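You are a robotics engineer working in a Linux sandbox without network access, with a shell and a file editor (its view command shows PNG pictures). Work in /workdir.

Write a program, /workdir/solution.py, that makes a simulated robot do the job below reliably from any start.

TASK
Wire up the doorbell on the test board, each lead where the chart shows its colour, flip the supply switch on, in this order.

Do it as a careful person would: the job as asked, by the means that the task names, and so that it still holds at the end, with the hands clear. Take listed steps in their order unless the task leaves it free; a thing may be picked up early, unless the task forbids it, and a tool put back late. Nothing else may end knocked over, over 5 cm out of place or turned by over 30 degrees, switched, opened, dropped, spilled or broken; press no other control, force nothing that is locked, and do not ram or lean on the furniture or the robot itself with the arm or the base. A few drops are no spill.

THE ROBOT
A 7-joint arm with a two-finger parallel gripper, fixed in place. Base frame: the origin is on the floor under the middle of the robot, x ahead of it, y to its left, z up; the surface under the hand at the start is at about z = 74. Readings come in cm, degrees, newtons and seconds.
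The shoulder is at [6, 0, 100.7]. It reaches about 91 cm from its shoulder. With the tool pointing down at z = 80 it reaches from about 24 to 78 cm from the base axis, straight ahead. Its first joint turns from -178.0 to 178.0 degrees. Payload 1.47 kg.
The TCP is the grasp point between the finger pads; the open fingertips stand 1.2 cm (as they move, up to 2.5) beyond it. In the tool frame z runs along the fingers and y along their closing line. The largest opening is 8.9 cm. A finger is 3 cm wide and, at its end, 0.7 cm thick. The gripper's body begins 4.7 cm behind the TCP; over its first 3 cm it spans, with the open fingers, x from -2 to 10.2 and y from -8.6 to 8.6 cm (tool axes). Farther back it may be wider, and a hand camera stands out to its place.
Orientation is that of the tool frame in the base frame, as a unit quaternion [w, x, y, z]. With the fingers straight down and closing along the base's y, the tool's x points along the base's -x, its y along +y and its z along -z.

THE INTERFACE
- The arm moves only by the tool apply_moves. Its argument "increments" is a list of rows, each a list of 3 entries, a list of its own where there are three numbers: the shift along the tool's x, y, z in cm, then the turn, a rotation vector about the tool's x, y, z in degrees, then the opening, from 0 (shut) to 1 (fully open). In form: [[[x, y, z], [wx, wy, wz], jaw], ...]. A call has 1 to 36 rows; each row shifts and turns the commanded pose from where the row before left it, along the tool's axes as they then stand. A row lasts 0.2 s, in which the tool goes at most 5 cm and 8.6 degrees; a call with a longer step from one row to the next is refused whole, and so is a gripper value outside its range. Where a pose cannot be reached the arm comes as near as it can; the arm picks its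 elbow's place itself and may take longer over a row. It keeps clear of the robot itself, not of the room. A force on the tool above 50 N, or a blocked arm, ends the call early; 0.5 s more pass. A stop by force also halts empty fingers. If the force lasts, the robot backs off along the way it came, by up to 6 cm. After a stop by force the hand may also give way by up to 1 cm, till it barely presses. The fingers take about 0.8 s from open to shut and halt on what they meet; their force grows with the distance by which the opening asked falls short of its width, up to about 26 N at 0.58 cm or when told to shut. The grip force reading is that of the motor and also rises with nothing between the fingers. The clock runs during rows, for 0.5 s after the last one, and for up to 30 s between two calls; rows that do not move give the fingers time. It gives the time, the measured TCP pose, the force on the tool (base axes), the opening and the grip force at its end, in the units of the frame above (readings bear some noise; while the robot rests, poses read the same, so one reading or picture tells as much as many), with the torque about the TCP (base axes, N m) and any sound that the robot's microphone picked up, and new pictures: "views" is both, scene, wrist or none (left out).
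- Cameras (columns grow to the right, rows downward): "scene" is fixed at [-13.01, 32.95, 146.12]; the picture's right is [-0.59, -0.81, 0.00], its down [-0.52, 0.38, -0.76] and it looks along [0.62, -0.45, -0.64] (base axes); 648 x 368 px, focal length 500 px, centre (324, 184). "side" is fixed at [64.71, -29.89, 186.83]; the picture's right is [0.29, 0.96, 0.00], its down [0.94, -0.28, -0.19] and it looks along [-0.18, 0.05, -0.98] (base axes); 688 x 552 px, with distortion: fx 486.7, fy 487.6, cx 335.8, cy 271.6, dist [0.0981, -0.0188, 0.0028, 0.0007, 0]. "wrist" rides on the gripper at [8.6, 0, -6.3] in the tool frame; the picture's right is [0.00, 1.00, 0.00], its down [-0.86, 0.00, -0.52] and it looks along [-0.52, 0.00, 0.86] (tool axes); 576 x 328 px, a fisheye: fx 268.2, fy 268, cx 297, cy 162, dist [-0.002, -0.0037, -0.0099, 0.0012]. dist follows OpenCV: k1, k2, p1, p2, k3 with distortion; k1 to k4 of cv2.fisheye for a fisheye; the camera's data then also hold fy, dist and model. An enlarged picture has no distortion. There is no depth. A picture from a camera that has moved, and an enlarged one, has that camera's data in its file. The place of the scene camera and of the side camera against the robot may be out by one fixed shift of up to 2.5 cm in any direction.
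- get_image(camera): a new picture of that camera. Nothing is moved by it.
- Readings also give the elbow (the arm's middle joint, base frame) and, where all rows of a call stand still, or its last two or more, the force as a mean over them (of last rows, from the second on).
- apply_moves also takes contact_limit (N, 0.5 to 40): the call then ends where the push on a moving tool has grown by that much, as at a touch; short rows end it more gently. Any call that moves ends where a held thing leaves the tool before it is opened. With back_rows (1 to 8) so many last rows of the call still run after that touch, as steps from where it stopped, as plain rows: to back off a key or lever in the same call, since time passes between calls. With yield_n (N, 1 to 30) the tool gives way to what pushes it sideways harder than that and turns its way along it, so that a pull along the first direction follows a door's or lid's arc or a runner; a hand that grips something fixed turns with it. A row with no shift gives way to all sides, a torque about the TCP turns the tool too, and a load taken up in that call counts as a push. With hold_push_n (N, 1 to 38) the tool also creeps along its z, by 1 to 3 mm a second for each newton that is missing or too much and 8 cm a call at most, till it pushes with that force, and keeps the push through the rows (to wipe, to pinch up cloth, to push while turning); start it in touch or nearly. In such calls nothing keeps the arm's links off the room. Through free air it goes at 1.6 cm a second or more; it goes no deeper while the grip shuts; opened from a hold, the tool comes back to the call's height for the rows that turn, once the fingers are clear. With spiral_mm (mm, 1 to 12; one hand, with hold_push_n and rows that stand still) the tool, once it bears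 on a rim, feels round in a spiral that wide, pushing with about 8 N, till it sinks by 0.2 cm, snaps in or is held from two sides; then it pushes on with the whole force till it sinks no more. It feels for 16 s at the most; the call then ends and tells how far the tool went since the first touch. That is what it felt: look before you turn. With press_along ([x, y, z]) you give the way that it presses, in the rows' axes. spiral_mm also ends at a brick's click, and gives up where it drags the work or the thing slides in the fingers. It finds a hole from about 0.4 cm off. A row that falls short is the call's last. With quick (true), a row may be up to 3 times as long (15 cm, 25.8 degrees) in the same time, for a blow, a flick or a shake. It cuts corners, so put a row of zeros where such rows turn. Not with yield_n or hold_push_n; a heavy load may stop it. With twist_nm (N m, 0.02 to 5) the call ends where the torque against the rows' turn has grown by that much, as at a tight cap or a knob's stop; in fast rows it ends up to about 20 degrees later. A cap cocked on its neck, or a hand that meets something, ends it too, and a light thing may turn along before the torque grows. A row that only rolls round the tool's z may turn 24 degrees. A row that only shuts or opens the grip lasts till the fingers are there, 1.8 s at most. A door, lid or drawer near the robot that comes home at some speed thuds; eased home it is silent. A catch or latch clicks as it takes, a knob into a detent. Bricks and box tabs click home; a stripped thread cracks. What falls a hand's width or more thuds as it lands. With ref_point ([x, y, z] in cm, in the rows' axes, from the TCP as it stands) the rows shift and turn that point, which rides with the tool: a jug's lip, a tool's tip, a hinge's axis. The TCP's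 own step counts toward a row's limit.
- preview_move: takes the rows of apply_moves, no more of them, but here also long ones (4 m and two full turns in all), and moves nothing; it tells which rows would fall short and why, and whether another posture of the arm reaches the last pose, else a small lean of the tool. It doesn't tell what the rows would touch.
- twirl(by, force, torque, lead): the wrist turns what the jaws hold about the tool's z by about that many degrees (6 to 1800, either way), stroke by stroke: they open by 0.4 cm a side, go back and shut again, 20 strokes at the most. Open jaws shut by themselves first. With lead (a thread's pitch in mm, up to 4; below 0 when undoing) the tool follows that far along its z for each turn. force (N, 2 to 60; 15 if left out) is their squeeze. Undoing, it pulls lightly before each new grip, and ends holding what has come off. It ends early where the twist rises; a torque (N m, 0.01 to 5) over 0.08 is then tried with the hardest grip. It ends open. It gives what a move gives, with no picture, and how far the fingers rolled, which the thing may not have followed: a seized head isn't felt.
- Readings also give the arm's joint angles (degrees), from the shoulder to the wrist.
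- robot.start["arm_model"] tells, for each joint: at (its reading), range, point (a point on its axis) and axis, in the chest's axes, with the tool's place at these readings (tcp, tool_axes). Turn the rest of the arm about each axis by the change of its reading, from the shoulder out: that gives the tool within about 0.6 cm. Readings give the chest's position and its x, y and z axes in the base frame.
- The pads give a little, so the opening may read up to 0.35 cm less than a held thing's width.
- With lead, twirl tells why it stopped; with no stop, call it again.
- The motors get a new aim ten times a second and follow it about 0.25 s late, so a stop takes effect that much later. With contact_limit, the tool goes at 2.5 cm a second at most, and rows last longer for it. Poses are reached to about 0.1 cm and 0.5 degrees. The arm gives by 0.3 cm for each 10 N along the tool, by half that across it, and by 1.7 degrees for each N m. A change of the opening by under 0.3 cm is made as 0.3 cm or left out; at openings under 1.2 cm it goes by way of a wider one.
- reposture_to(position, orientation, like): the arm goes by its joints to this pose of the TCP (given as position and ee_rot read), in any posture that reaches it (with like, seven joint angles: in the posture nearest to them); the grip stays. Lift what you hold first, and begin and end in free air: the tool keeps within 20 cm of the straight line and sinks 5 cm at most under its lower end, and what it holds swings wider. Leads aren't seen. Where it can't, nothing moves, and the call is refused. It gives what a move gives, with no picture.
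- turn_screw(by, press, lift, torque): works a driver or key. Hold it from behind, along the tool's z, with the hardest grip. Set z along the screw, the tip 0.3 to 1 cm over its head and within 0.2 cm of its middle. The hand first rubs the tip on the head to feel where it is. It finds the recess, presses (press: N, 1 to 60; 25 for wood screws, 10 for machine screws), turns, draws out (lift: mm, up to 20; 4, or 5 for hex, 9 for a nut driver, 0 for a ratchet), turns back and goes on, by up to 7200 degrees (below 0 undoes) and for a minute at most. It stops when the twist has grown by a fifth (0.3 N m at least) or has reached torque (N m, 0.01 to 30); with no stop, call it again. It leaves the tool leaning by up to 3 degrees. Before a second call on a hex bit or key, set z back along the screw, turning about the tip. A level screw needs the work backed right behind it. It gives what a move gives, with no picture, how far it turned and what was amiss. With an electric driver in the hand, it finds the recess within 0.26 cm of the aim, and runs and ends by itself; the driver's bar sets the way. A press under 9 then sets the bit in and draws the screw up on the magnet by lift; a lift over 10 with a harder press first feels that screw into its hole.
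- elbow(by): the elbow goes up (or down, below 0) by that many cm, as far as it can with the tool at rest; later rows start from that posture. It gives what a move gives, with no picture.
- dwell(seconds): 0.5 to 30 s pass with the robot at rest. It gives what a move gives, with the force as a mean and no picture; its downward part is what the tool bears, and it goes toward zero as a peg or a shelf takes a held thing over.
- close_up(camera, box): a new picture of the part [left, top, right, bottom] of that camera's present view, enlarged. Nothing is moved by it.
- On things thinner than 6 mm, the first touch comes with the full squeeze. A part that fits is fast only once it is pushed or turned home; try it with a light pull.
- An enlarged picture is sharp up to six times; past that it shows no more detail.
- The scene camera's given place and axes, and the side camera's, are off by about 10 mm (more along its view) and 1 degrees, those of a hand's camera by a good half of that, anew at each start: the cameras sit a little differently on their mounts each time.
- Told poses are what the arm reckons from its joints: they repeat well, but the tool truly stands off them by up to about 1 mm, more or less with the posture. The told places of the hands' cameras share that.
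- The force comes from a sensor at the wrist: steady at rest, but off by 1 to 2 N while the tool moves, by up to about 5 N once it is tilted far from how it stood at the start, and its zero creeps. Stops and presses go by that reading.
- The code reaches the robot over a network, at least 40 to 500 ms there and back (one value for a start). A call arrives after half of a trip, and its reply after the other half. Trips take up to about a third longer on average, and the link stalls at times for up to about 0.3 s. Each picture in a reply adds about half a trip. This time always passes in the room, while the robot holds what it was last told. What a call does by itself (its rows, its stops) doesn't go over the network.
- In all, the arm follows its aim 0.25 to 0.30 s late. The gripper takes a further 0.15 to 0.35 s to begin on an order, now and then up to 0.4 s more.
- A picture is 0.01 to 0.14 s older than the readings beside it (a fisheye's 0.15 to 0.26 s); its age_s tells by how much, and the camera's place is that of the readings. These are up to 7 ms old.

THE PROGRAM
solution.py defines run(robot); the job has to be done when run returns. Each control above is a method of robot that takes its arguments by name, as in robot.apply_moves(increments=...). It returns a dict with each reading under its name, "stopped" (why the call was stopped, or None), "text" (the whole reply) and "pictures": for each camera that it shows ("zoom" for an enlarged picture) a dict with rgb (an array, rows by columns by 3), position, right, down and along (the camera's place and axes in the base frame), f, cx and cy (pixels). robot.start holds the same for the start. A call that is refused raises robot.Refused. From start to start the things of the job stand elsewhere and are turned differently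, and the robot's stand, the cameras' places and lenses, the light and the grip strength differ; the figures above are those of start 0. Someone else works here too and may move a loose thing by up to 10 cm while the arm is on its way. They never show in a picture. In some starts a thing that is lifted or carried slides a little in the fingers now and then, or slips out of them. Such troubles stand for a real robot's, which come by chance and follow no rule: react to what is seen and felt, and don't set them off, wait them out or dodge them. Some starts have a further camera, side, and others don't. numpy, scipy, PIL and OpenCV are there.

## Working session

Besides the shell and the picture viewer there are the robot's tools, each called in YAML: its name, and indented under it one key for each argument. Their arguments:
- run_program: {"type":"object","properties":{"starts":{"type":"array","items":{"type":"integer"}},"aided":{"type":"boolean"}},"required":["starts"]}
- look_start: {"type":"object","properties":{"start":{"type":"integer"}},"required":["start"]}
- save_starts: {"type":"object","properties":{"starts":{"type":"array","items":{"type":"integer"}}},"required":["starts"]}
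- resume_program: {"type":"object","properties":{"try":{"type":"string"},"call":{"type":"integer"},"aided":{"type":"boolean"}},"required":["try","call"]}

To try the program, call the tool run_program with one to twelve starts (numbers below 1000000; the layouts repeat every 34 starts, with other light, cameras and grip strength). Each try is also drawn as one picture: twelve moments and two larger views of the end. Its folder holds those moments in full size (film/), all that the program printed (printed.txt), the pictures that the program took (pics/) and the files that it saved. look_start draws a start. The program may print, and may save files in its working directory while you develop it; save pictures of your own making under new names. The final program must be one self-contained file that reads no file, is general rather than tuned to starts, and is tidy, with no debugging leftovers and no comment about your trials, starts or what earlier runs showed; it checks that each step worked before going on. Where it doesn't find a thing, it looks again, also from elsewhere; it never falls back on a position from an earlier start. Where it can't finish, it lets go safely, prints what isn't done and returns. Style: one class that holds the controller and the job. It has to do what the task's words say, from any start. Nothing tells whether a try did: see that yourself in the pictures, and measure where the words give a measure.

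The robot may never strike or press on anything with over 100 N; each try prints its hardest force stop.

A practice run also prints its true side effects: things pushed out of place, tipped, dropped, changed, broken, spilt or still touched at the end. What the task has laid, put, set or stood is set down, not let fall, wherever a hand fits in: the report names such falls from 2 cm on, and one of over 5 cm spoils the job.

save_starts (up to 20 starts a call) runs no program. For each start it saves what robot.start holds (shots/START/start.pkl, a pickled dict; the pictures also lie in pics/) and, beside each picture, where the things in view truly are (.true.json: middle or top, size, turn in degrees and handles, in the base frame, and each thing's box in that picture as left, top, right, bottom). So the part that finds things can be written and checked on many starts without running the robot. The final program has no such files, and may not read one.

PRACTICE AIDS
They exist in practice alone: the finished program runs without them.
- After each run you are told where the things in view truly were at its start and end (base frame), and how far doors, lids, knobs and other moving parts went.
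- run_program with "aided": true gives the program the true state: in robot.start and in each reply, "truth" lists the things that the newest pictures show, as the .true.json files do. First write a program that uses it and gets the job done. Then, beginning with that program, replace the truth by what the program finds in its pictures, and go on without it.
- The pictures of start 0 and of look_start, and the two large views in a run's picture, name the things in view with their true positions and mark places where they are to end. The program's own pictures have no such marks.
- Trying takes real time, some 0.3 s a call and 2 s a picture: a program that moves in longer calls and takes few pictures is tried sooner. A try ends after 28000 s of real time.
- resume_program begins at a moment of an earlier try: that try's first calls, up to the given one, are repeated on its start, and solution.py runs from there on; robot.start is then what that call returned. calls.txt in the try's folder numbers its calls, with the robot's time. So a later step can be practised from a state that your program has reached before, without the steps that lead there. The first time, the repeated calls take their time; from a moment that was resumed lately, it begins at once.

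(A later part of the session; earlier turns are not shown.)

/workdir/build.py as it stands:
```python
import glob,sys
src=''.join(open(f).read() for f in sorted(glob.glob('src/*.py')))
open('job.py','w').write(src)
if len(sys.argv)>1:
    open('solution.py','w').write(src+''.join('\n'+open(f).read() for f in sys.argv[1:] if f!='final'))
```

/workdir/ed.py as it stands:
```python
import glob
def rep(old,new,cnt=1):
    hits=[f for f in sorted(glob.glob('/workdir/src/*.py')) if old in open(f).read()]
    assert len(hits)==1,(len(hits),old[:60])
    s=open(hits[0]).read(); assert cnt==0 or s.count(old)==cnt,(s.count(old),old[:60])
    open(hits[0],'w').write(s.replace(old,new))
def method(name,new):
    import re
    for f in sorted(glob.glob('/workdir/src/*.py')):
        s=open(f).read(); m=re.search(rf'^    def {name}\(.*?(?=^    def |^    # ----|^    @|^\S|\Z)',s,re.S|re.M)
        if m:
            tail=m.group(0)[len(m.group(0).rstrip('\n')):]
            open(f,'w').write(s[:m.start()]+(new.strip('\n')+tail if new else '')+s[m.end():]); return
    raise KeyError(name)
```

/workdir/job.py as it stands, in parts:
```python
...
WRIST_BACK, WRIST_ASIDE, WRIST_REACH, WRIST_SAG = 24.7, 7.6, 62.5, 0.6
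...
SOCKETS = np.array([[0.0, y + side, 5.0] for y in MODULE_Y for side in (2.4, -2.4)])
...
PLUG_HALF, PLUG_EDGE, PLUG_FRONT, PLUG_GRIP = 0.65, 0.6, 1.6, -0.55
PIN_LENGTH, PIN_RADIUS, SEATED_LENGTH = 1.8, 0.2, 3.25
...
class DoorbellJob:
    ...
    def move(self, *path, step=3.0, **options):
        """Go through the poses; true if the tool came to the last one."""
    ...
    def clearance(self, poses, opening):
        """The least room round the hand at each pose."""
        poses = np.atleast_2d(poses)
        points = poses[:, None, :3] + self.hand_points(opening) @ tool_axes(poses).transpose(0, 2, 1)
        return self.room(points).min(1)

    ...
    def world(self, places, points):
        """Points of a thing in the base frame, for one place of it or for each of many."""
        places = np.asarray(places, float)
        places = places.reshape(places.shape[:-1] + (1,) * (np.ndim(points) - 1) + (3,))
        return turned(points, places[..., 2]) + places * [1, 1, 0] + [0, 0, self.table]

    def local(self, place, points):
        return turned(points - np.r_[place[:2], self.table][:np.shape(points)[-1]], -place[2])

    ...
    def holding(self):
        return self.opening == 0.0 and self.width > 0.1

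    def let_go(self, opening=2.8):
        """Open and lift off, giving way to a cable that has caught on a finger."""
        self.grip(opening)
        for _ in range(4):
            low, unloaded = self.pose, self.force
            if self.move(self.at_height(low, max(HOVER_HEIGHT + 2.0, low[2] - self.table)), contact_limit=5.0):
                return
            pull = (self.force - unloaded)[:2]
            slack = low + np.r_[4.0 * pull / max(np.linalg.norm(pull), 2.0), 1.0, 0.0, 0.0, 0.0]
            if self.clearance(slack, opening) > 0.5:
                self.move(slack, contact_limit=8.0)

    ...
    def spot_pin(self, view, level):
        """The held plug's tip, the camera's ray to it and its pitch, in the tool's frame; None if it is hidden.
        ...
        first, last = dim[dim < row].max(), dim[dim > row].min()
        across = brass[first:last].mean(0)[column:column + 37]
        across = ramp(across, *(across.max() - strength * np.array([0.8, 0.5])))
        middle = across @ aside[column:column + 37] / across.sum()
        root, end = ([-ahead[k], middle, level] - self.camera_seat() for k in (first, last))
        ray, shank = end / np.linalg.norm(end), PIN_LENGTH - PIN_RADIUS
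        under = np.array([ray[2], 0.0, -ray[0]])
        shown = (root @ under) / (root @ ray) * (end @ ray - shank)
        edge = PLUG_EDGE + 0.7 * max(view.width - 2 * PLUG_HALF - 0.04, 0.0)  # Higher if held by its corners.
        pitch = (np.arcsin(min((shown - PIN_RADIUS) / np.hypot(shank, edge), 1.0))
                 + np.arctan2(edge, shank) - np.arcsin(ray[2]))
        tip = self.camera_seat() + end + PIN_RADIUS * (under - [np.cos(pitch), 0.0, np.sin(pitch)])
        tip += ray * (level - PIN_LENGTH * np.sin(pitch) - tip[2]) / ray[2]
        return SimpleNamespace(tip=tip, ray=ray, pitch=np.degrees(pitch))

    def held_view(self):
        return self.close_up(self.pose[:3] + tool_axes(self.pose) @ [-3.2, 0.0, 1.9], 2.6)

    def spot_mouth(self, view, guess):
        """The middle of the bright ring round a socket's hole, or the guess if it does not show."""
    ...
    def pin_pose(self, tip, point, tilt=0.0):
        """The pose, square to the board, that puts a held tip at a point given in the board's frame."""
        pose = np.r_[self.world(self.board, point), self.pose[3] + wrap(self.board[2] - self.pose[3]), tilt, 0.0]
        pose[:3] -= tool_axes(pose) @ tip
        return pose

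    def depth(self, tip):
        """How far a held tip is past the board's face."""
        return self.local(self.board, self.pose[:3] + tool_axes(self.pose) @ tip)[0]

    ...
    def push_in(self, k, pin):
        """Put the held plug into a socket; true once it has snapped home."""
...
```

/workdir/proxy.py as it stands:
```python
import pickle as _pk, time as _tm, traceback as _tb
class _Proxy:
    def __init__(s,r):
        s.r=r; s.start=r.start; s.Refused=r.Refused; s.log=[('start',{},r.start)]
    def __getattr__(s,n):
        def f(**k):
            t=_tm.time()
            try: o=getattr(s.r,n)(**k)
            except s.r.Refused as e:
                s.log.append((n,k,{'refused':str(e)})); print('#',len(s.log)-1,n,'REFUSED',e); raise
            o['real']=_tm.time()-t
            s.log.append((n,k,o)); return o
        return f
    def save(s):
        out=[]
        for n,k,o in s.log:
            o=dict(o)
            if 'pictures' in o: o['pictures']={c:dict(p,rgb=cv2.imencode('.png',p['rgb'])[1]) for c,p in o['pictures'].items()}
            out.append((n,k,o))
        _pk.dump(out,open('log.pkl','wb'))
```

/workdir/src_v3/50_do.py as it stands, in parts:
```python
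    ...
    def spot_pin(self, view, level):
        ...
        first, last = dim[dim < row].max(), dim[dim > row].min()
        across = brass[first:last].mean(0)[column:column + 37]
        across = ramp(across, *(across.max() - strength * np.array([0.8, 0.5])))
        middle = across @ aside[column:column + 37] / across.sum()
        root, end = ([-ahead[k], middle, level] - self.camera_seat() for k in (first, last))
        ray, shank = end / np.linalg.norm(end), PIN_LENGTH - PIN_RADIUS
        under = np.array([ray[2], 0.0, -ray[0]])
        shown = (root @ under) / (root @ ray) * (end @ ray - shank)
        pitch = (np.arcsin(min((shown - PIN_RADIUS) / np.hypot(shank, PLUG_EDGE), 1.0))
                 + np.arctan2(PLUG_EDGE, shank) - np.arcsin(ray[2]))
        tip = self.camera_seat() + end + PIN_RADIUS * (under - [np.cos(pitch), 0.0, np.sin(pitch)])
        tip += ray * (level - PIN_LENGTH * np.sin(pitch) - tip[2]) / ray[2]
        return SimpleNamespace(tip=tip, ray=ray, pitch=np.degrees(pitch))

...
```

View /workdir/v/a.png

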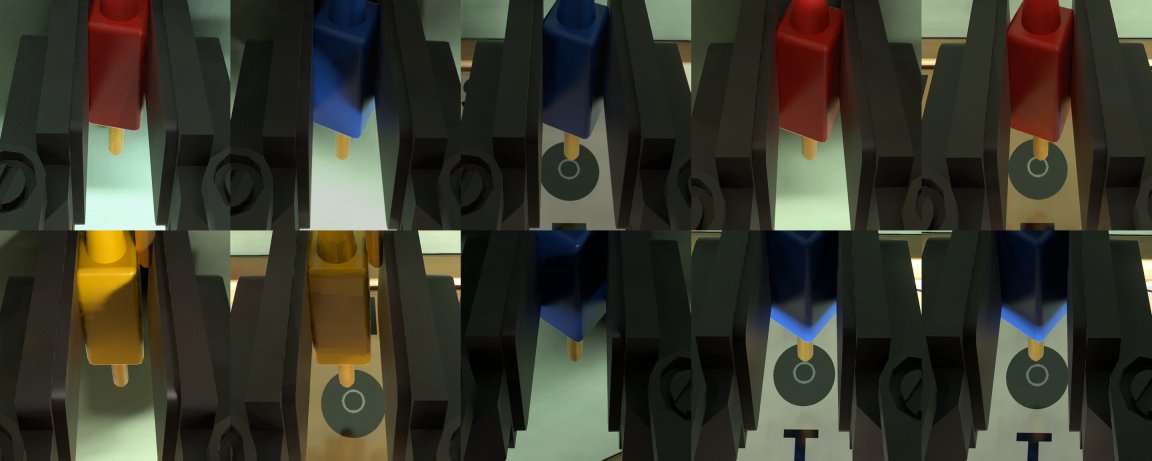

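```bash
cd /workdir && python3 - <<'E'
from ed import *
rep("""        edge = PLUG_EDGE + 0.7 * max(view.width - 2 * PLUG_HALF - 0.04, 0.0)  # Higher if held by its corners.
        pitch = (np.arcsin(min((shown - PIN_RADIUS) / np.hypot(shank, edge), 1.0))
                 + np.arctan2(edge, shank) - np.arcsin(ray[2]))
""","""        pitch = (np.arcsin(min((shown - PIN_RADIUS) / np.hypot(shank, PLUG_EDGE), 1.0))
                 + np.arctan2(PLUG_EDGE, shank) - np.arcsin(ray[2]))
""")
method('aim_pin','''
    def aim_pin(self, k, pin, slope):
        """Bring the held pin, at a slope, to just before a socket; gives the pin as it now sits, or None.

        The camera gives a ray on which the tip lies. A light touch under the hole tells where on it.
        """
        def short_of(point, distance):
            return self.pin_pose(pin.tip + distance * pin.ray, point, WRIST_SAG + slope - pin.pitch)

        under = np.array([0.0, 0.0, -0.55])
        if not self.move(short_of(SOCKETS[k] + under, 2.0), step=1.0, contact_limit=6.0):
            return None
        view = self.held_view()
        pin = self.spot_pin(view, pin.tip[2] + PIN_LENGTH * np.sin(np.radians(pin.pitch))) or pin
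        mouth = self.local(self.board, self.spot_mouth(view, self.world(self.board, SOCKETS[k])))
        if self.clearance(short_of(mouth + [1.2, 0.0, 0.0], 0.0), self.width) < -0.3:
            return None
        self.move(short_of(mouth + under, 1.6), step=0.5)
        if self.move(short_of(mouth + under, (-2.4 - pin.tip[0]) / pin.ray[0]), step=0.1, contact_limit=3.5):
            return None
        pin.tip = pin.tip - pin.ray * self.depth(pin.tip) / (self.depth(pin.tip + pin.ray) - self.depth(pin.tip))
        for offset in ([-0.6, 0.0, -0.3], [-0.5, 0.0, 0.02], [-0.15, 0.0, 0.02]):
            self.move(short_of(mouth + offset, 0.0), step=0.3)
        return pin if self.holding() else None
''')
rep("""        for _ in range(4):
            pin = self.aim_pin(k, pin) if self.holding() else None""","""        for slope in (0.0, 0.0, -5.0, 5.0, -9.0):
            pin = self.aim_pin(k, pin, slope) if self.holding() else None""")
E
cat > e6.py <<'E'
def exp(j,r):
    k=np.abs(SOCKETS[:,1]-j.local(j.board,j.pose[:2])[1]).argmin()
    pin=j.spot_pin(j.held_view(),1.70)
    ok=j.push_in(k,pin); print(ok)
    print(open('trace.txt').read())
E
python3 mkres.py e6.py 021_start57:86
```

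```text
(no output)
```

resume_program:
  try: "021_start57"
  call: 104

```text
start 57: the program ran to its end; ended at 239 s after 25 calls; force stops 0; side effects: blue patch a is still touched; picture: runs/022_start57/film.png
truly, at the start (base frame, cm): patch lead middle [39.1, 32.1, 74.3]; banana plug middle [51.3, 38.2, 74.6], turned -77.0 degrees; banana plug middle [52.7, 32.2, 74.6], turned -77.0 degrees; patch lead middle [45.3, 24.2, 74.3]; banana plug middle [58.4, 27.9, 74.6], turned -87.0 degrees; banana plug middle [58.7, 21.7, 74.6], turned -87.0 degrees; patch lead middle [53.3, -34.7, 74.3]; banana plug middle [66.9, -35.0, 74.6], turned -105.0 degrees; banana plug middle [65.3, -41.0, 74.6], turned -105.0 degrees; patch lead middle [41.0, -52.5, 74.3]; banana plug middle [51.7, -44.1, 74.6], turned -65.0 degrees; banana plug middle [54.3, -49.7, 74.6], turned -65.0 degrees; supply switch middle [56.7, 0.7, 84.0], turned to -26.0 degrees (shut -26.0, open 26.0)
truly, at the end (base frame, cm): patch lead middle [35.9, 17.9, 74.4]; banana plug middle [45.7, 31.4, 74.6], turned -42.0 degrees; banana plug middle [49.3, 13.4, 74.6], turned -77.0 degrees; patch lead middle [39.8, 13.0, 75.2]; banana plug middle [51.3, 13.5, 79.0], turned -90.0 degrees; banana plug middle [51.0, 18.9, 74.6], turned -51.0 degrees; patch lead middle [53.3, -34.7, 74.3]; banana plug middle [65.3, -41.0, 74.6], turned -105.0 degrees; patch lead middle [41.0, -52.5, 74.3]; banana plug middle [51.7, -44.1, 74.6], turned -65.0 degrees; banana plug middle [54.3, -49.7, 74.6], turned -65.0 degrees; supply switch middle [56.7, 0.7, 84.0], turned to -26.0 degrees (shut -26.0, open 26.0); wiring chart middle [83.0, -17.2, 87.3], turned -87.0 degrees
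truly, parts that move: supply switch turns from -26 (shut) to 26 (open) degrees: -26 at the start, -26 to -26 on the way, -26 at the end
True
#3-2 spot_pin -> <[-3.91,-0.03,2.04] -10.9> w1.63
    #6-5 spot_pin -> <[-3.99,-0.01,1.89] -6.1> w1.63
    #6-5 spot_mouth -> [0,0,-0.03] w1.63
  #3-10 aim_pin -> <[-3.88,-0,1.81] -6.1> w1.63
  #11-25 feel_in -> True w1.63
#3-25 push_in -> True w1.63

 | real 45
```

```bash
cd /workdir && python3 lf.py 022_start57:6-25; echo; python3 lf.py 021_start57:108-118; echo;  python3 lf.py 021_start57:128-135; cat lf.py
```

```text
6 -1.45,19.64,5.26 | 0.2,7,0.1 F 0,0,0 T 0,0,0  
7 0,19.45,4.22 | 0.3,6.7,0.4 F -1,0,0 T 0,-6,-1 stop 
8 -0.53,19.47,4.75 | -0.2,6.5,-0.3 F 0,0,0 T 1,-2,0  
9 -0.52,19.45,4.96 | -0.3,7,0 F 0,0,0 T 0,-6,0  
10 -0.12,19.57,5.06 | 0.2,6.9,0 F -1,0,0 T 2,-10,2  
11 0,19.56,5.04 | 0.2,6.9,0 F 0,0,0 T 2,0,2  
12 0.22,19.54,4.98 | 0.2,6,0 F -2,0,-1 T 0,-2,0  
13 0.39,19.53,4.94 | 0.1,6,0 F -2,-2,-1 T 2,3,0  
14 0.49,19.51,4.98 | 0.2,5,-0.1 F -5,0,0 T -4,-2,0  
15 0.59,19.53,4.95 | 0.3,4.7,-0.2 F -8,-1,2 T 4,-2,1  
16 0.65,19.53,4.96 | 0.2,4.2,-0.2 F -10,-1,1 T 3,-2,1  
17 1.06,19.53,4.97 | 0,3.6,0 F -4,0,-2 T 2,-6,0  
18 1.09,19.53,4.98 | 0,3.4,0 F -8,-1,-1 T 4,3,2  
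19 1.13,19.52,4.94 | 0,2.6,-0.2 F -12,-1,1 T 2,1,2  
20 1.28,19.52,4.92 | 0.2,2.1,0 F -11,-1,0 T -1,3,0  
21 1.34,19.52,4.92 | 0.5,1.8,-0.2 F -13,-1,1 T 2,1,1  
22 1.7,19.52,4.93 | 0,1.1,0 F -8,0,-4 T 2,-7,1  snap
23 1.8,19.53,4.92 | 0,1,0 F -12,-1,-2 T 2,-7,0  
24 1.8,19.54,4.91 | 0.1,0.8,-0.1 F -16,-1,0 T 2,-6,1  
25 1.81,19.53,4.91 | 0.1,0.9,-0.2 F -6,0,-2 T 2,-1,-1  

108 0,19.51,4.4 | -0.1,6.7,0.5 F 0,0,0 T 0,0,0 stop 
109 -0.57,19.52,4.77 | 0,6.7,-0.3 F 1,0,0 T 2,5,0  
110 -0.46,19.57,4.91 | 0.3,6.3,0.1 F 0,0,0 T -1,-4,0  
111 -0.22,19.42,5.01 | -0.1,6.3,0.1 F 1,0,0 T 4,4,2  
112 -0.03,19.48,4.99 | -0.1,6.3,0.1 F 1,0,0 T 1,3,1  
113 0.16,19.46,5.02 | 0,6.7,-0.3 F 1,0,0 T -2,0,0  
114 0.37,19.48,5 | -0.3,6.8,0.1 F 0,1,1 T -4,-1,-2  
115 0.4,19.5,5 | -0.2,6.8,0 F -6,0,3 T -2,-1,-2  
116 0.42,19.49,5.02 | -0.7,7.1,-0.1 F -6,0,1 T -2,4,-2  
117 0.47,19.52,5 | -0.6,6.9,-0.2 F -8,0,2 T 2,2,0  
118 0.52,19.49,5.01 | -0.6,6.7,-0.2 F -10,0,1 T 2,8,0  

128 -0.17,19.52,4.96 | 0.1,7.3,0.2 F 0,0,0 T 0,0,0  
129 -0.02,19.5,4.94 | 0.1,7.3,0.2 F 0,0,0 T -1,-1,-1  
130 0.2,19.52,4.96 | 0.1,7.3,0.2 F 0,0,0 T 0,1,0  
131 0.37,19.5,4.97 | 0.2,7.2,0.2 F -2,1,1 T 0,6,-1  
132 0.41,19.52,4.96 | 0.2,6.7,-0.2 F -6,0,2 T -4,0,-2  
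133 0.46,19.51,4.95 | 0.3,6.5,-0.2 F -7,0,2 T 1,4,1  
134 0.54,19.51,4.94 | 0.3,6.2,-0.2 F -9,0,2 T 0,0,-1  
135 0.59,19.51,4.95 | 0.3,6,-0.2 F -10,0,0 T 1,1,0  
import sys; from sv import *
r,rg=sys.argv[1].split(':'); lo,hi=map(int,rg.split('-'))
j,_=at(r,lo); L,S=raw(r); T=[t for t in trace(r) if t[2]=='aim_pin' and t[0]<=hi and 'None' not in t[3]]
tip=np.array(eval(re.search(r'<(\[.*?\])',T[-1][3])[1]))
f=lambda x,n=2:','.join(f'{v:g}' for v in np.round(x,n)+0)
T0=None
for i in range(lo,hi+1):
    n,k,o=L[i]
    if n!='apply_moves': continue
    j.heard=''; j.note(o); A=tool_axes(j.pose)
    if T0 is None: T0=np.array(o['torque']); F0=j.force
    F=j.force-F0
    print(i,f(j.local(j.board,j.pose[:3]+A@tip)),'|',f(wrap(j.pose[3:]),1),'F',f(F,0),'T',f((np.array(o['torque'])-T0)*100-np.cross(A@(tip+[0.5,0,0]),F),0),'stop' if o['stopped'] else '',j.heard[7:])
```

```bash
cd /workdir && python3 - <<'E'
from ed import *
rep("for slope in (0.0, 0.0, -5.0, 5.0, -9.0):","for slope in (0.0, -4.0, 4.0, -8.0, 0.0):")
import numpy as np
rng=np.random.default_rng(1)
L=np.r_[rng.permutation(34),rng.permutation(34),rng.permutation(34)]
S=(rng.integers(10,29000,len(L))*34+L).tolist()
for i in range(0,96,12): print(S[i:i+12])
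E
python3 build.py proxy.py debug.py
```

```text
[823951, 984299, 278160, 463649, 212469, 682944, 630503, 832773, 793862, 963277, 950165, 882419]
[148709, 41938, 475641, 340396, 882226, 785834, 417007, 567662, 581387, 878426, 24470, 483050]
[664132, 446881, 906240, 937249, 815294, 458082, 873163, 72570, 651220, 264601, 242370, 670094]
[757837, 876074, 208980, 859507, 819696, 310349, 62164, 761129, 813993, 454359, 162489, 143949]
[370096, 746655, 312557, 31414, 681762, 733898, 176325, 552718, 390924, 494362, 6071, 625847]
[259071, 546764, 415484, 601446, 104720, 359267, 624423, 756677, 375313, 24491, 715232, 497842]
[644842, 157446, 425403, 871105, 855214, 312122, 623406, 83273, 798999, 264652, 337216, 952039]
[536193, 862335, 193806, 747493, 982211, 76365, 240063, 145000, 253522, 306940, 72464, 885224]
```

run_program:
  starts: [823951,984299,278160,463649,212469,682944,630503,832773,793862,963277,950165,882419]

```text
start 823951: the program ran to its end; ended at 697 s after 378 calls; force stops 0; side effects: none; picture: runs/023_start823951/film.png
truly, at the start (base frame, cm): patch lead middle [57.1, 42.1, 74.3]; banana plug middle [70.3, 39.0, 74.6], turned -117.0 degrees; banana plug middle [67.5, 33.4, 74.6], turned -117.0 degrees; patch lead middle [33.7, 36.8, 74.3]; banana plug middle [46.6, 32.6, 74.6], turned -121.0 degrees; banana plug middle [43.4, 27.3, 74.6], turned -121.0 degrees; patch lead middle [36.4, -35.4, 74.3]; banana plug middle [48.5, -29.2, 74.6], turned -76.0 degrees; banana plug middle [49.9, -35.3, 74.6], turned -76.0 degrees; patch lead middle [49.6, -43.6, 74.3]; banana plug middle [62.9, -41.1, 74.6], turned -93.0 degrees; banana plug middle [62.7, -47.3, 74.6], turned -93.0 degrees; supply switch middle [51.8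, 5.7, 84.0], turned to -26.0 degrees (shut -26.0, open 26.0)
truly, at the end (base frame, cm): patch lead middle [33.5, 10.7, 76.3]; banana plug middle [46.3, 13.7, 79.0], turned -90.0 degrees; banana plug middle [46.3, 7.1, 79.0], turned -90.0 degrees; patch lead middle [34.6, 7.2, 76.5]; banana plug middle [46.3, 18.5, 79.0], turned -90.0 degrees; banana plug middle [46.3, -4.3, 79.0], turned -90.0 degrees; patch lead middle [34.0, -6.8, 76.4]; banana plug middle [46.3, 2.3, 79.0], turned -90.0 degrees; banana plug middle [46.3, -15.7, 79.0], turned -90.0 degrees; patch lead middle [33.6, -15.1, 76.4]; banana plug middle [46.3, -9.1, 79.0], turned -90.0 degrees; banana plug middle [46.3, -20.5, 79.0], turned -90.0 degrees; supply switch middle [51.8, 3.7, 84.0], turned to 25.9 degrees (shut -26.0, open 26.0)
truly, parts that move: supply switch turns from -26 (shut) to 26 (open) degrees: -26 at the start, -26 to 25.9 on the way, 25.9 at the end
The doorbell is wired as charted and the supply is on.
bluP bluP blaP blaP redP redP yelP yelP (-0.01,-0.05) (-0.03,0.01) (0.00,0.02) (0.01,0.01) | real 666

start 984299: the program ran to its end; ended at 769 s after 431 calls; force stops 0; side effects: none; picture: runs/023_start984299/film.png
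truly, at the start (base frame, cm): patch lead middle [49.6, 52.0, 74.3]; banana plug middle [62.8, 48.8, 74.6], turned -117.0 degrees; banana plug middle [60.0, 43.2, 74.6], turned -117.0 degrees; patch lead middle [51.5, 35.0, 74.3]; banana plug middle [65.0, 36.2, 74.6], turned -98.0 degrees; banana plug middle [64.1, 30.1, 74.6], turned -98.0 degrees; patch lead middle [50.2, -28.8, 74.3]; banana plug middle [63.7, -29.8, 74.6], turned -107.0 degrees; banana plug middle [61.8, -35.7, 74.6], turned -107.0 degrees; patch lead middle [56.6, -41.6, 74.3]; banana plug middle [70.1, -42.3, 74.6], turned -106.0 degrees; banana plug middle [68.4, -48.3, 74.6], turned -106.0 degrees; supply switch middle [56.8, 5.7, 84.0], turned to -26.0 degrees (shut -26.0, open 26.0)
truly, at the end (base frame, cm): patch lead middle [38.4, 10.3, 76.4]; banana plug middle [51.3, 13.7, 79.0], turned -90.0 degrees; banana plug middle [51.3, 7.1, 79.0], turned -90.0 degrees; patch lead middle [41.7, 7.2, 76.7]; banana plug middle [51.3, -4.3, 79.0], turned -90.0 degrees; banana plug middle [51.3, 18.5, 79.0], turned -90.0 degrees; patch lead middle [39.4, -6.3, 76.3]; banana plug middle [51.3, -15.7, 79.0], turned 90.0 degrees; banana plug middle [51.3, 2.3, 79.0], turned -90.0 degrees; patch lead middle [38.6, -15.1, 76.4]; banana plug middle [51.3, -9.1, 79.0], turned -90.0 degrees; banana plug middle [51.3, -20.5, 79.0], turned -90.0 degrees; supply switch middle [56.8, 3.7, 84.0], turned to 25.9 degrees (shut -26.0, open 26.0); wiring chart middle [79.9, 3.1, 87.3], turned -96.0 degrees
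truly, parts that move: supply switch turns from -26 (shut) to 26 (open) degrees: -26 at the start, -26 to 25.9 on the way, 25.9 at the end
The doorbell is wired as charted and the supply is on.
redP redH0 redP yelH0 yelP yelP bluP bluP blaP blaP (0.02,-0.03) (-0.03,0.03) (0.01,0.03) (0.02,0.04) | real 655

start 278160: the program ran to its end; ended at 830 s after 422 calls; force stops 0; side effects: none; picture: runs/023_start278160/film.png
truly, at the start (base frame, cm): patch lead middle [59.1, 36.3, 74.3]; banana plug middle [72.3, 39.1, 74.6], turned -91.0 degrees; banana plug middle [72.2, 32.9, 74.6], turned -91.0 degrees; patch lead middle [60.2, 25.8, 74.8]; banana plug middle [72.7, 29.4, 74.6], turned -82.0 degrees; banana plug middle [73.6, 23.3, 74.6], turned -82.0 degrees; patch lead middle [39.9, -39.5, 74.3]; banana plug middle [50.6, -31.1, 74.6], turned -65.0 degrees; banana plug middle [53.2, -36.7, 74.6], turned -65.0 degrees; patch lead middle [53.3, -45.5, 74.3]; banana plug middle [66.8, -43.5, 74.6], turned -95.0 degrees; banana plug middle [66.2, -49.6, 74.6], turned -95.0 degrees; supply switch middle [56.7, 5.7, 84.0], turned to -26.0 degrees (shut -26.0, open 26.0)
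truly, at the end (base frame, cm): patch lead middle [38.4, 10.7, 76.4]; banana plug middle [51.3, 13.7, 79.0], turned -90.0 degrees; banana plug middle [51.3, 7.1, 79.0], turned -90.0 degrees; patch lead middle [42.1, 6.7, 77.0]; banana plug middle [51.3, -4.3, 79.0], turned -90.0 degrees; banana plug middle [51.3, 18.5, 79.0], turned -90.0 degrees; patch lead middle [39.0, -6.8, 76.3]; banana plug middle [51.3, 2.3, 79.0], turned -90.0 degrees; banana plug middle [51.3, -15.7, 79.0], turned -90.0 degrees; patch lead middle [38.6, -15.0, 76.4]; banana plug middle [51.3, -9.1, 79.0], turned -90.0 degrees; banana plug middle [51.3, -20.5, 79.0], turned -90.0 degrees; supply switch middle [56.7, 3.7, 84.0], turned to 25.9 degrees (shut -26.0, open 26.0)
truly, parts that move: supply switch turns from -26 (shut) to 26 (open) degrees: -26 at the start, -26 to 25.9 on the way, 25.9 at the end
The doorbell is wired as charted and the supply is on.
redP redP yelH0 yelP yelP bluP bluP blaH0 blaP blaP (-0.01,-0.03) (-0.04,0.02) (0.02,0.03) (0.03,0.05) | real 755

start 463649: the program ran to its end; ended at 883 s after 463 calls; force stops 0; side effects: none; picture: runs/023_start463649/film.png
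truly, at the start (base frame, cm): patch lead middle [48.1, 42.8, 74.3]; banana plug middle [61.7, 42.8, 74.6], turned -103.0 degrees; banana plug middle [60.3, 36.8, 74.6], turned -103.0 degrees; patch lead middle [55.5, 31.0, 74.3]; banana plug middle [68.9, 29.0, 74.6], turned -112.0 degrees; banana plug middle [66.6, 23.3, 74.6], turned -112.0 degrees; patch lead middle [63.1, -32.2, 74.3]; banana plug middle [75.4, -27.6, 74.6], turned -124.0 degrees; banana plug middle [71.9, -32.8, 74.7], turned -124.0 degrees; patch lead middle [66.8, -43.9, 74.3]; banana plug middle [79.4, -38.8, 74.6], turned -81.0 degrees; banana plug middle [80.4, -44.9, 74.6], turned -81.0 degrees; supply switch middle [61.7, 0.7, 84.0], turned to -26.0 degrees (shut -26.0, open 26.0)
truly, at the end (base frame, cm): patch lead middle [43.4, 5.2, 76.4]; banana plug middle [56.3, 8.7, 79.0], turned -90.0 degrees; banana plug middle [56.3, 2.1, 79.0], turned -90.0 degrees; patch lead middle [46.7, 2.2, 76.7]; banana plug middle [56.3, -9.3, 79.0], turned -90.0 degrees; banana plug middle [56.3, 13.5, 79.0], turned -90.0 degrees; patch lead middle [45.7, -9.9, 77.4]; banana plug middle [56.3, -20.7, 79.0], turned 90.0 degrees; banana plug middle [56.3, -2.7, 79.0], turned -90.0 degrees; patch lead middle [43.6, -20.1, 76.3]; banana plug middle [56.3, -14.1, 79.0], turned -90.0 degrees; banana plug middle [56.3, -25.5, 79.0], turned -90.0 degrees; supply switch middle [61.7, -1.3, 84.0], turned to 25.9 degrees (shut -26.0, open 26.0)
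truly, parts that move: supply switch turns from -26 (shut) to 26 (open) degrees: -26 at the start, -26 to 25.9 on the way, 25.9 at the end
The doorbell is wired as charted and the supply is on.
bluP bluP blaP blaP redH0 redP (take@277) redP! redH0 redP yelH0 yelP yelP (-0.00,-0.04) (-0.04,-0.00) (0.00,0.00) (0.00,0.01) | real 789

start 212469: the program ran to its end; ended at 1051 s after 553 calls; force stops 0; side effects: none; picture: runs/023_start212469/film.png
truly, at the start (base frame, cm): patch lead middle [53.9, 34.5, 74.3]; banana plug middle [66.9, 39.3, 74.6], turned -82.0 degrees; banana plug middle [67.0, 33.5, 74.7], turned -76.0 degrees; patch lead middle [63.9, 27.0, 74.4]; banana plug middle [77.3, 26.9, 74.6], turned -103.0 degrees; banana plug middle [76.0, 20.7, 74.6], turned -106.0 degrees; patch lead middle [45.1, -36.4, 74.3]; banana plug middle [58.6, -35.8, 74.6], turned -101.0 degrees; banana plug middle [57.5, -41.9, 74.6], turned -101.0 degrees; patch lead middle [66.9, -42.4, 74.3]; banana plug middle [78.8, -35.4, 74.6], turned -79.0 degrees; banana plug middle [80.0, -41.5, 74.6], turned -79.0 degrees; supply switch middle [61.8, 0.7, 84.0], turned to -26.0 degrees (shut -26.0, open 26.0)
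truly, at the end (base frame, cm): patch lead middle [45.3, 3.4, 77.7]; banana plug middle [56.3, 8.7, 79.0], turned -90.0 degrees; banana plug middle [56.3, 2.1, 79.0], turned -90.0 degrees; patch lead middle [45.8, 1.5, 78.2]; banana plug middle [56.3, -9.3, 79.0], turned -90.0 degrees; banana plug middle [56.3, 13.5, 79.0], turned -86.0 degrees; patch lead middle [45.7, -11.8, 76.6]; banana plug middle [56.3, -20.7, 79.0], turned -90.0 degrees; banana plug middle [56.3, -2.7, 79.0], turned -90.0 degrees; patch lead middle [43.7, -21.0, 76.4]; banana plug middle [56.3, -14.1, 79.0], turned -90.0 degrees; banana plug middle [56.3, -25.5, 79.0], turned -90.0 degrees; supply switch middle [61.8, -1.3, 84.0], turned to 25.9 degrees (shut -26.0, open 26.0)
truly, parts that move: supply switch turns from -26 (shut) to 26 (open) degrees: -26 at the start, -26 to 25.9 on the way, 25.9 at the end
The doorbell is wired as charted and the supply is on.
redP redP yelH0 yelP yelP blaP blaP bluP (carry@362) bluH11! bluH0 (feel_in@409) (feel_in@425) (feel_in@439) (feel_in@454) (feel_in@468) bluP! bluP (0.01,-0.01) (-0.02,0.02) (0.01,0.02) (0.02,0.02) | real 1079

start 682944: the program ran to its end; ended at 1283 s after 582 calls; force stops 0; side effects: none; picture: runs/023_start682944/film.png
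truly, at the start (base frame, cm): patch lead middle [63.9, 37.3, 74.5]; banana plug middle [72.7, 47.1, 74.6], turned -57.0 degrees; banana plug middle [76.8, 42.5, 74.6], turned -58.0 degrees; patch lead middle [64.9, 33.6, 74.3]; banana plug middle [78.3, 36.1, 74.6], turned -91.0 degrees; banana plug middle [77.9, 30.4, 74.6], turned -88.0 degrees; patch lead middle [53.3, -27.9, 74.3]; banana plug middle [66.0, -23.1, 74.6], turned -83.0 degrees; banana plug middle [66.8, -29.3, 74.6], turned -83.0 degrees; patch lead middle [62.7, -35.1, 74.3]; banana plug middle [76.6, -36.9, 74.6], turned -126.0 degrees; banana plug middle [72.9, -41.9, 74.6], turned -126.0 degrees; supply switch middle [61.8, 10.7, 84.0], turned to -26.0 degrees (shut -26.0, open 26.0)
truly, at the end (base frame, cm): patch lead middle [44.7, 12.6, 76.4]; banana plug middle [56.3, 12.1, 79.0], turned -90.0 degrees; banana plug middle [56.3, 18.7, 79.0], turned -90.0 degrees; patch lead middle [45.9, 15.0, 76.5]; banana plug middle [56.2, 23.5, 79.0], turned -90.0 degrees; banana plug middle [56.3, 0.7, 79.0], turned -90.0 degrees; patch lead middle [45.7, -1.5, 76.6]; banana plug middle [56.3, -10.7, 79.0], turned -90.0 degrees; banana plug middle [56.3, 7.3, 79.0], turned -90.0 degrees; patch lead middle [44.0, -12.3, 76.5]; banana plug middle [56.3, -4.1, 79.0], turned -90.0 degrees; banana plug middle [56.3, -15.5, 79.0], turned -90.0 degrees; supply switch middle [61.8, 8.7, 84.0], turned to 25.9 degrees (shut -26.0, open 26.0)
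truly, parts that move: supply switch turns from -26 (shut) to 26 (open) degrees: -26 at the start, -26 to 25.9 on the way, 25.9 at the end
The doorbell is wired as charted and the supply is on.
bluH0 bluP bluH15 bluH5 bluH0 bluP (carry@192) blaH11! (carry@209) blaH13! blaH6 blaH0 blaP (take@296) blaP! blaH5 blaP redP redP yelH0 yelP yelP (0.03,-0.05) (-0.05,0.01) (0.00,0.02) (0.02,0.02) | real 1154

start 630503: the program ran to its end; ended at 921 s after 447 calls; force stops 0; side effects: none; picture: runs/023_start630503/film.png
truly, at the start (base frame, cm): patch lead middle [70.2, 26.3, 74.3]; banana plug middle [83.7, 27.4, 74.6], turned -99.0 degrees; banana plug middle [82.8, 21.3, 74.6], turned -99.0 degrees; patch lead middle [54.6, 26.8, 74.3]; banana plug middle [68.1, 27.7, 74.7], turned -99.0 degrees; banana plug middle [67.1, 21.6, 74.6], turned -99.0 degrees; patch lead middle [64.2, -32.6, 74.3]; banana plug middle [78.1, -31.4, 74.6], turned -118.0 degrees; banana plug middle [75.2, -36.8, 74.6], turned -118.0 degrees; patch lead middle [59.3, -51.0, 74.3]; banana plug middle [70.3, -43.1, 74.6], turned -68.0 degrees; banana plug middle [72.6, -48.9, 74.6], turned -68.0 degrees; supply switch middle [66.8, 0.7, 84.0], turned to -26.0 degrees (shut -26.0, open 26.0)
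truly, at the end (base frame, cm): patch lead middle [48.4, 5.6, 76.3]; banana plug middle [61.3, 8.7, 79.0], turned -90.0 degrees; banana plug middle [61.3, 2.1, 79.0], turned -90.0 degrees; patch lead middle [53.3, 2.2, 76.5]; banana plug middle [61.3, -9.3, 79.0], turned -90.0 degrees; banana plug middle [61.3, 13.5, 79.0], turned -90.0 degrees; patch lead middle [56.5, -12.4, 76.7]; banana plug middle [61.3, -20.7, 79.0], turned -90.0 degrees; banana plug middle [61.3, -2.7, 79.0], turned -90.0 degrees; patch lead middle [48.6, -19.8, 76.4]; banana plug middle [61.3, -14.1, 79.0], turned -90.0 degrees; banana plug middle [61.3, -25.5, 79.0], turned -90.0 degrees; supply switch middle [66.8, -1.3, 84.0], turned to 25.9 degrees (shut -26.0, open 26.0)
truly, parts that move: supply switch turns from -26 (shut) to 26 (open) degrees: -26 at the start, -26 to 25.9 on the way, 25.9 at the end
The doorbell is wired as charted and the supply is on.
bluP bluP blaH0 blaP blaP redH0 redP redP yelH0 yelP yelP (-0.01,-0.07) (-0.05,0.01) (-0.02,0.01) (-0.05,-0.07) | real 735

start 832773: the program ran to its end; ended at 781 s after 438 calls; force stops 0; side effects: none; picture: runs/023_start832773/film.png
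truly, at the start (base frame, cm): patch lead middle [57.2, 20.8, 74.3]; banana plug middle [69.5, 25.9, 74.6], turned -88.0 degrees; banana plug middle [70.8, 19.8, 74.7], turned -81.0 degrees; patch lead middle [58.7, 16.9, 74.4]; banana plug middle [72.7, 13.7, 74.6], turned -117.0 degrees; banana plug middle [68.4, 8.6, 74.6], turned -108.0 degrees; patch lead middle [49.9, -47.4, 74.3]; banana plug middle [63.3, -45.4, 74.6], turned -95.0 degrees; banana plug middle [62.8, -51.6, 74.6], turned -95.0 degrees; patch lead middle [44.3, -69.1, 74.3]; banana plug middle [54.4, -60.0, 74.6], turned -61.0 degrees; banana plug middle [57.4, -65.4, 74.6], turned -61.0 degrees; supply switch middle [56.8, -9.3, 84.0], turned to -26.0 degrees (shut -26.0, open 26.0); wiring chart middle [82.4, -21.5, 87.3], turned -83.0 degrees
truly, at the end (base frame, cm): patch lead middle [41.7, -6.4, 77.0]; banana plug middle [51.3, -7.9, 79.0], turned -136.0 degrees; banana plug middle [51.3, -1.3, 79.0], turned 90.0 degrees; patch lead middle [43.9, -7.9, 76.6]; banana plug middle [51.3, -19.3, 79.0], turned -90.0 degrees; banana plug middle [51.3, 3.5, 79.0], turned -90.0 degrees; patch lead middle [41.1, -21.9, 76.2]; banana plug middle [51.3, -30.7, 79.0], turned -90.0 degrees; banana plug middle [51.3, -12.7, 79.0], turned -90.0 degrees; patch lead middle [38.6, -29.8, 76.4]; banana plug middle [51.3, -24.1, 79.0], turned -90.0 degrees; banana plug middle [51.3, -35.5, 79.0], turned -90.0 degrees; supply switch middle [56.8, -11.3, 84.0], turned to 25.9 degrees (shut -26.0, open 26.0)
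truly, parts that move: supply switch turns from -26 (shut) to 26 (open) degrees: -26 at the start, -26 to 25.9 on the way, 25.9 at the end
The doorbell is wired as charted and the supply is on.
redH0 redP redH0 redP yelH0 yelP yelP bluP bluP blaP blaP (0.02,-0.04) (-0.02,0.02) (0.03,0.03) (0.02,0.02) | real 751

start 793862: the program ran to its end; ended at 941 s after 496 calls; force stops 0; side effects: none; picture: runs/023_start793862/film.png
truly, at the start (base frame, cm): patch lead middle [62.4, 52.2, 74.3]; banana plug middle [74.7, 46.6, 74.6], turned -128.0 degrees; banana plug middle [70.9, 41.7, 74.6], turned -128.0 degrees; patch lead middle [51.7, 27.8, 74.3]; banana plug middle [64.5, 32.2, 74.6], turned -84.0 degrees; banana plug middle [65.1, 26.1, 74.6], turned -84.0 degrees; patch lead middle [67.9, -30.6, 74.3]; banana plug middle [80.7, -26.3, 74.6], turned -83.0 degrees; banana plug middle [81.3, -32.5, 74.6], turned -82.0 degrees; patch lead middle [63.4, -41.6, 74.3]; banana plug middle [76.3, -39.9, 74.6], turned -95.0 degrees; banana plug middle [76.7, -46.3, 74.6], turned -104.0 degrees; supply switch middle [61.7, 5.7, 84.0], turned to -26.0 degrees (shut -26.0, open 26.0)
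truly, at the end (base frame, cm): patch lead middle [43.4, 10.3, 76.3]; banana plug middle [56.3, 13.7, 79.0], turned -90.0 degrees; banana plug middle [56.3, 7.1, 79.0], turned -90.0 degrees; patch lead middle [45.0, 7.4, 76.2]; banana plug middle [56.3, -4.3, 79.0], turned -90.0 degrees; banana plug middle [56.3, 18.5, 79.0], turned 90.0 degrees; patch lead middle [46.3, -7.0, 77.0]; banana plug middle [56.3, -15.7, 79.0], turned -90.0 degrees; banana plug middle [56.3, 2.3, 79.0], turned -90.0 degrees; patch lead middle [43.7, -15.4, 76.3]; banana plug middle [56.3, -9.1, 79.0], turned -90.0 degrees; banana plug middle [56.3, -20.5, 79.0], turned -90.0 degrees; supply switch middle [61.7, 3.7, 84.0], turned to 25.9 degrees (shut -26.0, open 26.0)
truly, parts that move: supply switch turns from -26 (shut) to 26 (open) degrees: -26 at the start, -26 to 25.9 on the way, 25.9 at the end
The doorbell is wired as charted and the supply is on.
bluP bluH0 bluP blaH0 blaP blaP redH0 yelH0 yelP yelH0 yelP redH5 redP redP (0.02,-0.02) (-0.04,0.02) (0.02,0.00) (-0.00,0.02) | real 785

start 963277: the program ran to its end; ended at 690 s after 398 calls; force stops 0; side effects: none; picture: runs/023_start963277/film.png
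truly, at the start (base frame, cm): patch lead middle [39.1, 32.1, 74.3]; banana plug middle [51.3, 38.2, 74.6], turned -77.0 degrees; banana plug middle [52.7, 32.2, 74.6], turned -77.0 degrees; patch lead middle [45.3, 24.2, 74.3]; banana plug middle [58.4, 27.9, 74.6], turned -87.0 degrees; banana plug middle [58.7, 21.7, 74.6], turned -87.0 degrees; patch lead middle [53.3, -34.7, 74.3]; banana plug middle [66.9, -35.0, 74.6], turned -105.0 degrees; banana plug middle [65.3, -41.0, 74.6], turned -105.0 degrees; patch lead middle [41.0, -52.5, 74.3]; banana plug middle [51.7, -44.1, 74.6], turned -65.0 degrees; banana plug middle [54.3, -49.7, 74.6], turned -65.0 degrees; supply switch middle [56.8, 0.7, 84.0], turned to -26.0 degrees (shut -26.0, open 26.0); wiring chart middle [83.0, -17.2, 87.3], turned -87.0 degrees
truly, at the end (base frame, cm): patch lead middle [38.4, 5.2, 76.4]; banana plug middle [51.3, 8.7, 79.0], turned -90.0 degrees; banana plug middle [51.3, 2.1, 79.0], turned -90.0 degrees; patch lead middle [41.7, 1.9, 76.9]; banana plug middle [51.3, -9.3, 79.0], turned -90.0 degrees; banana plug middle [51.3, 13.5, 79.0], turned -90.0 degrees; patch lead middle [40.7, -11.8, 76.6]; banana plug middle [51.3, -20.7, 79.0], turned -90.0 degrees; banana plug middle [51.3, -2.7, 79.0], turned -90.0 degrees; patch lead middle [38.6, -19.8, 76.4]; banana plug middle [51.3, -14.1, 79.0], turned -90.0 degrees; banana plug middle [51.3, -25.5, 79.0], turned -90.0 degrees; supply switch middle [56.8, -1.3, 84.0], turned to 25.9 degrees (shut -26.0, open 26.0)
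truly, parts that move: supply switch turns from -26 (shut) to 26 (open) degrees: -26 at the start, -26 to 25.9 on the way, 25.9 at the end
The doorbell is wired as charted and the supply is on.
redP redP yelP yelP bluP bluP blaP blaP (0.00,-0.03) (-0.01,0.03) (0.01,0.03) (0.03,0.02) | real 606

start 950165: the program ran to its end; ended at 797 s after 443 calls; force stops 0; side effects: none; picture: runs/023_start950165/film.png
truly, at the start (base frame, cm): patch lead middle [45.2, 32.6, 74.3]; banana plug middle [58.0, 37.4, 74.6], turned -83.0 degrees; banana plug middle [58.7, 31.2, 74.6], turned -83.0 degrees; patch lead middle [35.6, 21.9, 74.3]; banana plug middle [49.1, 23.0, 74.6], turned -99.0 degrees; banana plug middle [48.2, 16.9, 74.6], turned -99.0 degrees; patch lead middle [47.6, -43.8, 74.5]; banana plug middle [59.2, -37.0, 74.6], turned -76.0 degrees; banana plug middle [61.3, -42.8, 74.6], turned -71.0 degrees; patch lead middle [45.3, -46.6, 74.3]; banana plug middle [58.5, -50.7, 74.7], turned -123.0 degrees; banana plug middle [54.7, -56.0, 74.6], turned -114.0 degrees; supply switch middle [51.7, -4.3, 84.0], turned to -26.0 degrees (shut -26.0, open 26.0)
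truly, at the end (base frame, cm): patch lead middle [33.5, 0.6, 76.3]; banana plug middle [46.3, 3.7, 79.0], turned -90.0 degrees; banana plug middle [46.3, -2.9, 79.0], turned -90.0 degrees; patch lead middle [37.2, -2.8, 76.3]; banana plug middle [46.3, -14.3, 79.0], turned -90.0 degrees; banana plug middle [46.3, 8.5, 79.0], turned -90.0 degrees; patch lead middle [38.5, -18.4, 76.2]; banana plug middle [46.3, -25.7, 79.0], turned -90.0 degrees; banana plug middle [46.3, -7.7, 79.0], turned -90.0 degrees; patch lead middle [35.2, -22.9, 76.8]; banana plug middle [46.3, -30.5, 79.0], turned -90.0 degrees; banana plug middle [46.3, -19.1, 79.0], turned -90.0 degrees; supply switch middle [51.7, -6.3, 84.0], turned to 26.0 degrees (shut -26.0, open 26.0); wiring chart middle [73.5, -9.6, 87.3], turned -82.0 degrees
truly, parts that move: supply switch turns from -26 (shut) to 26 (open) degrees: -26 at the start, -26 to 26 on the way, 26 at the end
The doorbell is wired as charted and the supply is on.
bluP bluP blaP blaP redP redH9 redP yelP yelP (0.08,0.05) (feel_in@401) (0.08,0.03) (0.01,0.05) (0.01,0.02) (-0.01,-0.03) | real 704

start 882419: the program ran to its end; ended at 1017 s after 487 calls; force stops 0; side effects: none; picture: runs/023_start882419/film.png
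truly, at the start (base frame, cm): patch lead middle [42.9, 23.5, 74.3]; banana plug middle [55.8, 27.6, 74.6], turned -86.0 degrees; banana plug middle [56.3, 21.4, 74.6], turned -86.0 degrees; patch lead middle [55.7, 24.8, 74.4]; banana plug middle [69.2, 25.7, 74.6], turned -103.0 degrees; banana plug middle [67.8, 19.7, 74.6], turned -103.0 degrees; patch lead middle [54.5, -40.9, 74.3]; banana plug middle [68.0, -39.9, 74.6], turned -99.0 degrees; banana plug middle [67.1, -46.0, 74.6], turned -99.0 degrees; patch lead middle [67.0, -43.6, 74.3]; banana plug middle [80.8, -41.2, 74.6], turned -109.0 degrees; banana plug middle [78.8, -47.0, 74.6], turned -109.0 degrees; supply switch middle [61.7, -4.3, 84.0], turned to -26.0 degrees (shut -26.0, open 26.0)
truly, at the end (base frame, cm): patch lead middle [43.4, 0.0, 76.4]; banana plug middle [56.3, 3.7, 79.0], turned -90.0 degrees; banana plug middle [56.3, -2.9, 79.0], turned -90.0 degrees; patch lead middle [47.2, -1.9, 76.8]; banana plug middle [56.3, -14.3, 79.0], turned -90.0 degrees; banana plug middle [56.3, 8.5, 79.0], turned -90.0 degrees; patch lead middle [46.4, -18.0, 76.8]; banana plug middle [56.3, -25.7, 79.0], turned -90.0 degrees; banana plug middle [56.3, -7.7, 79.0], turned -90.0 degrees; patch lead middle [45.0, -24.1, 76.4]; banana plug middle [56.3, -30.5, 79.0], turned -91.0 degrees; banana plug middle [56.3, -19.1, 79.0], turned -90.0 degrees; supply switch middle [61.7, -6.3, 84.0], turned to 25.9 degrees (shut -26.0, open 26.0)
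truly, parts that move: supply switch turns from -26 (shut) to 26 (open) degrees: -26 at the start, -26 to 25.9 on the way, 25.9 at the end
The doorbell is wired as charted and the supply is on.
bluP bluP blaP blaP redH10 yelH0 redP redP yelP (take@376) yelP! (take@401) yelH5! yelH4 yelP (0.02,-0.04) (-0.02,0.02) (0.02,0.02) (-0.01,0.01) | real 865
```

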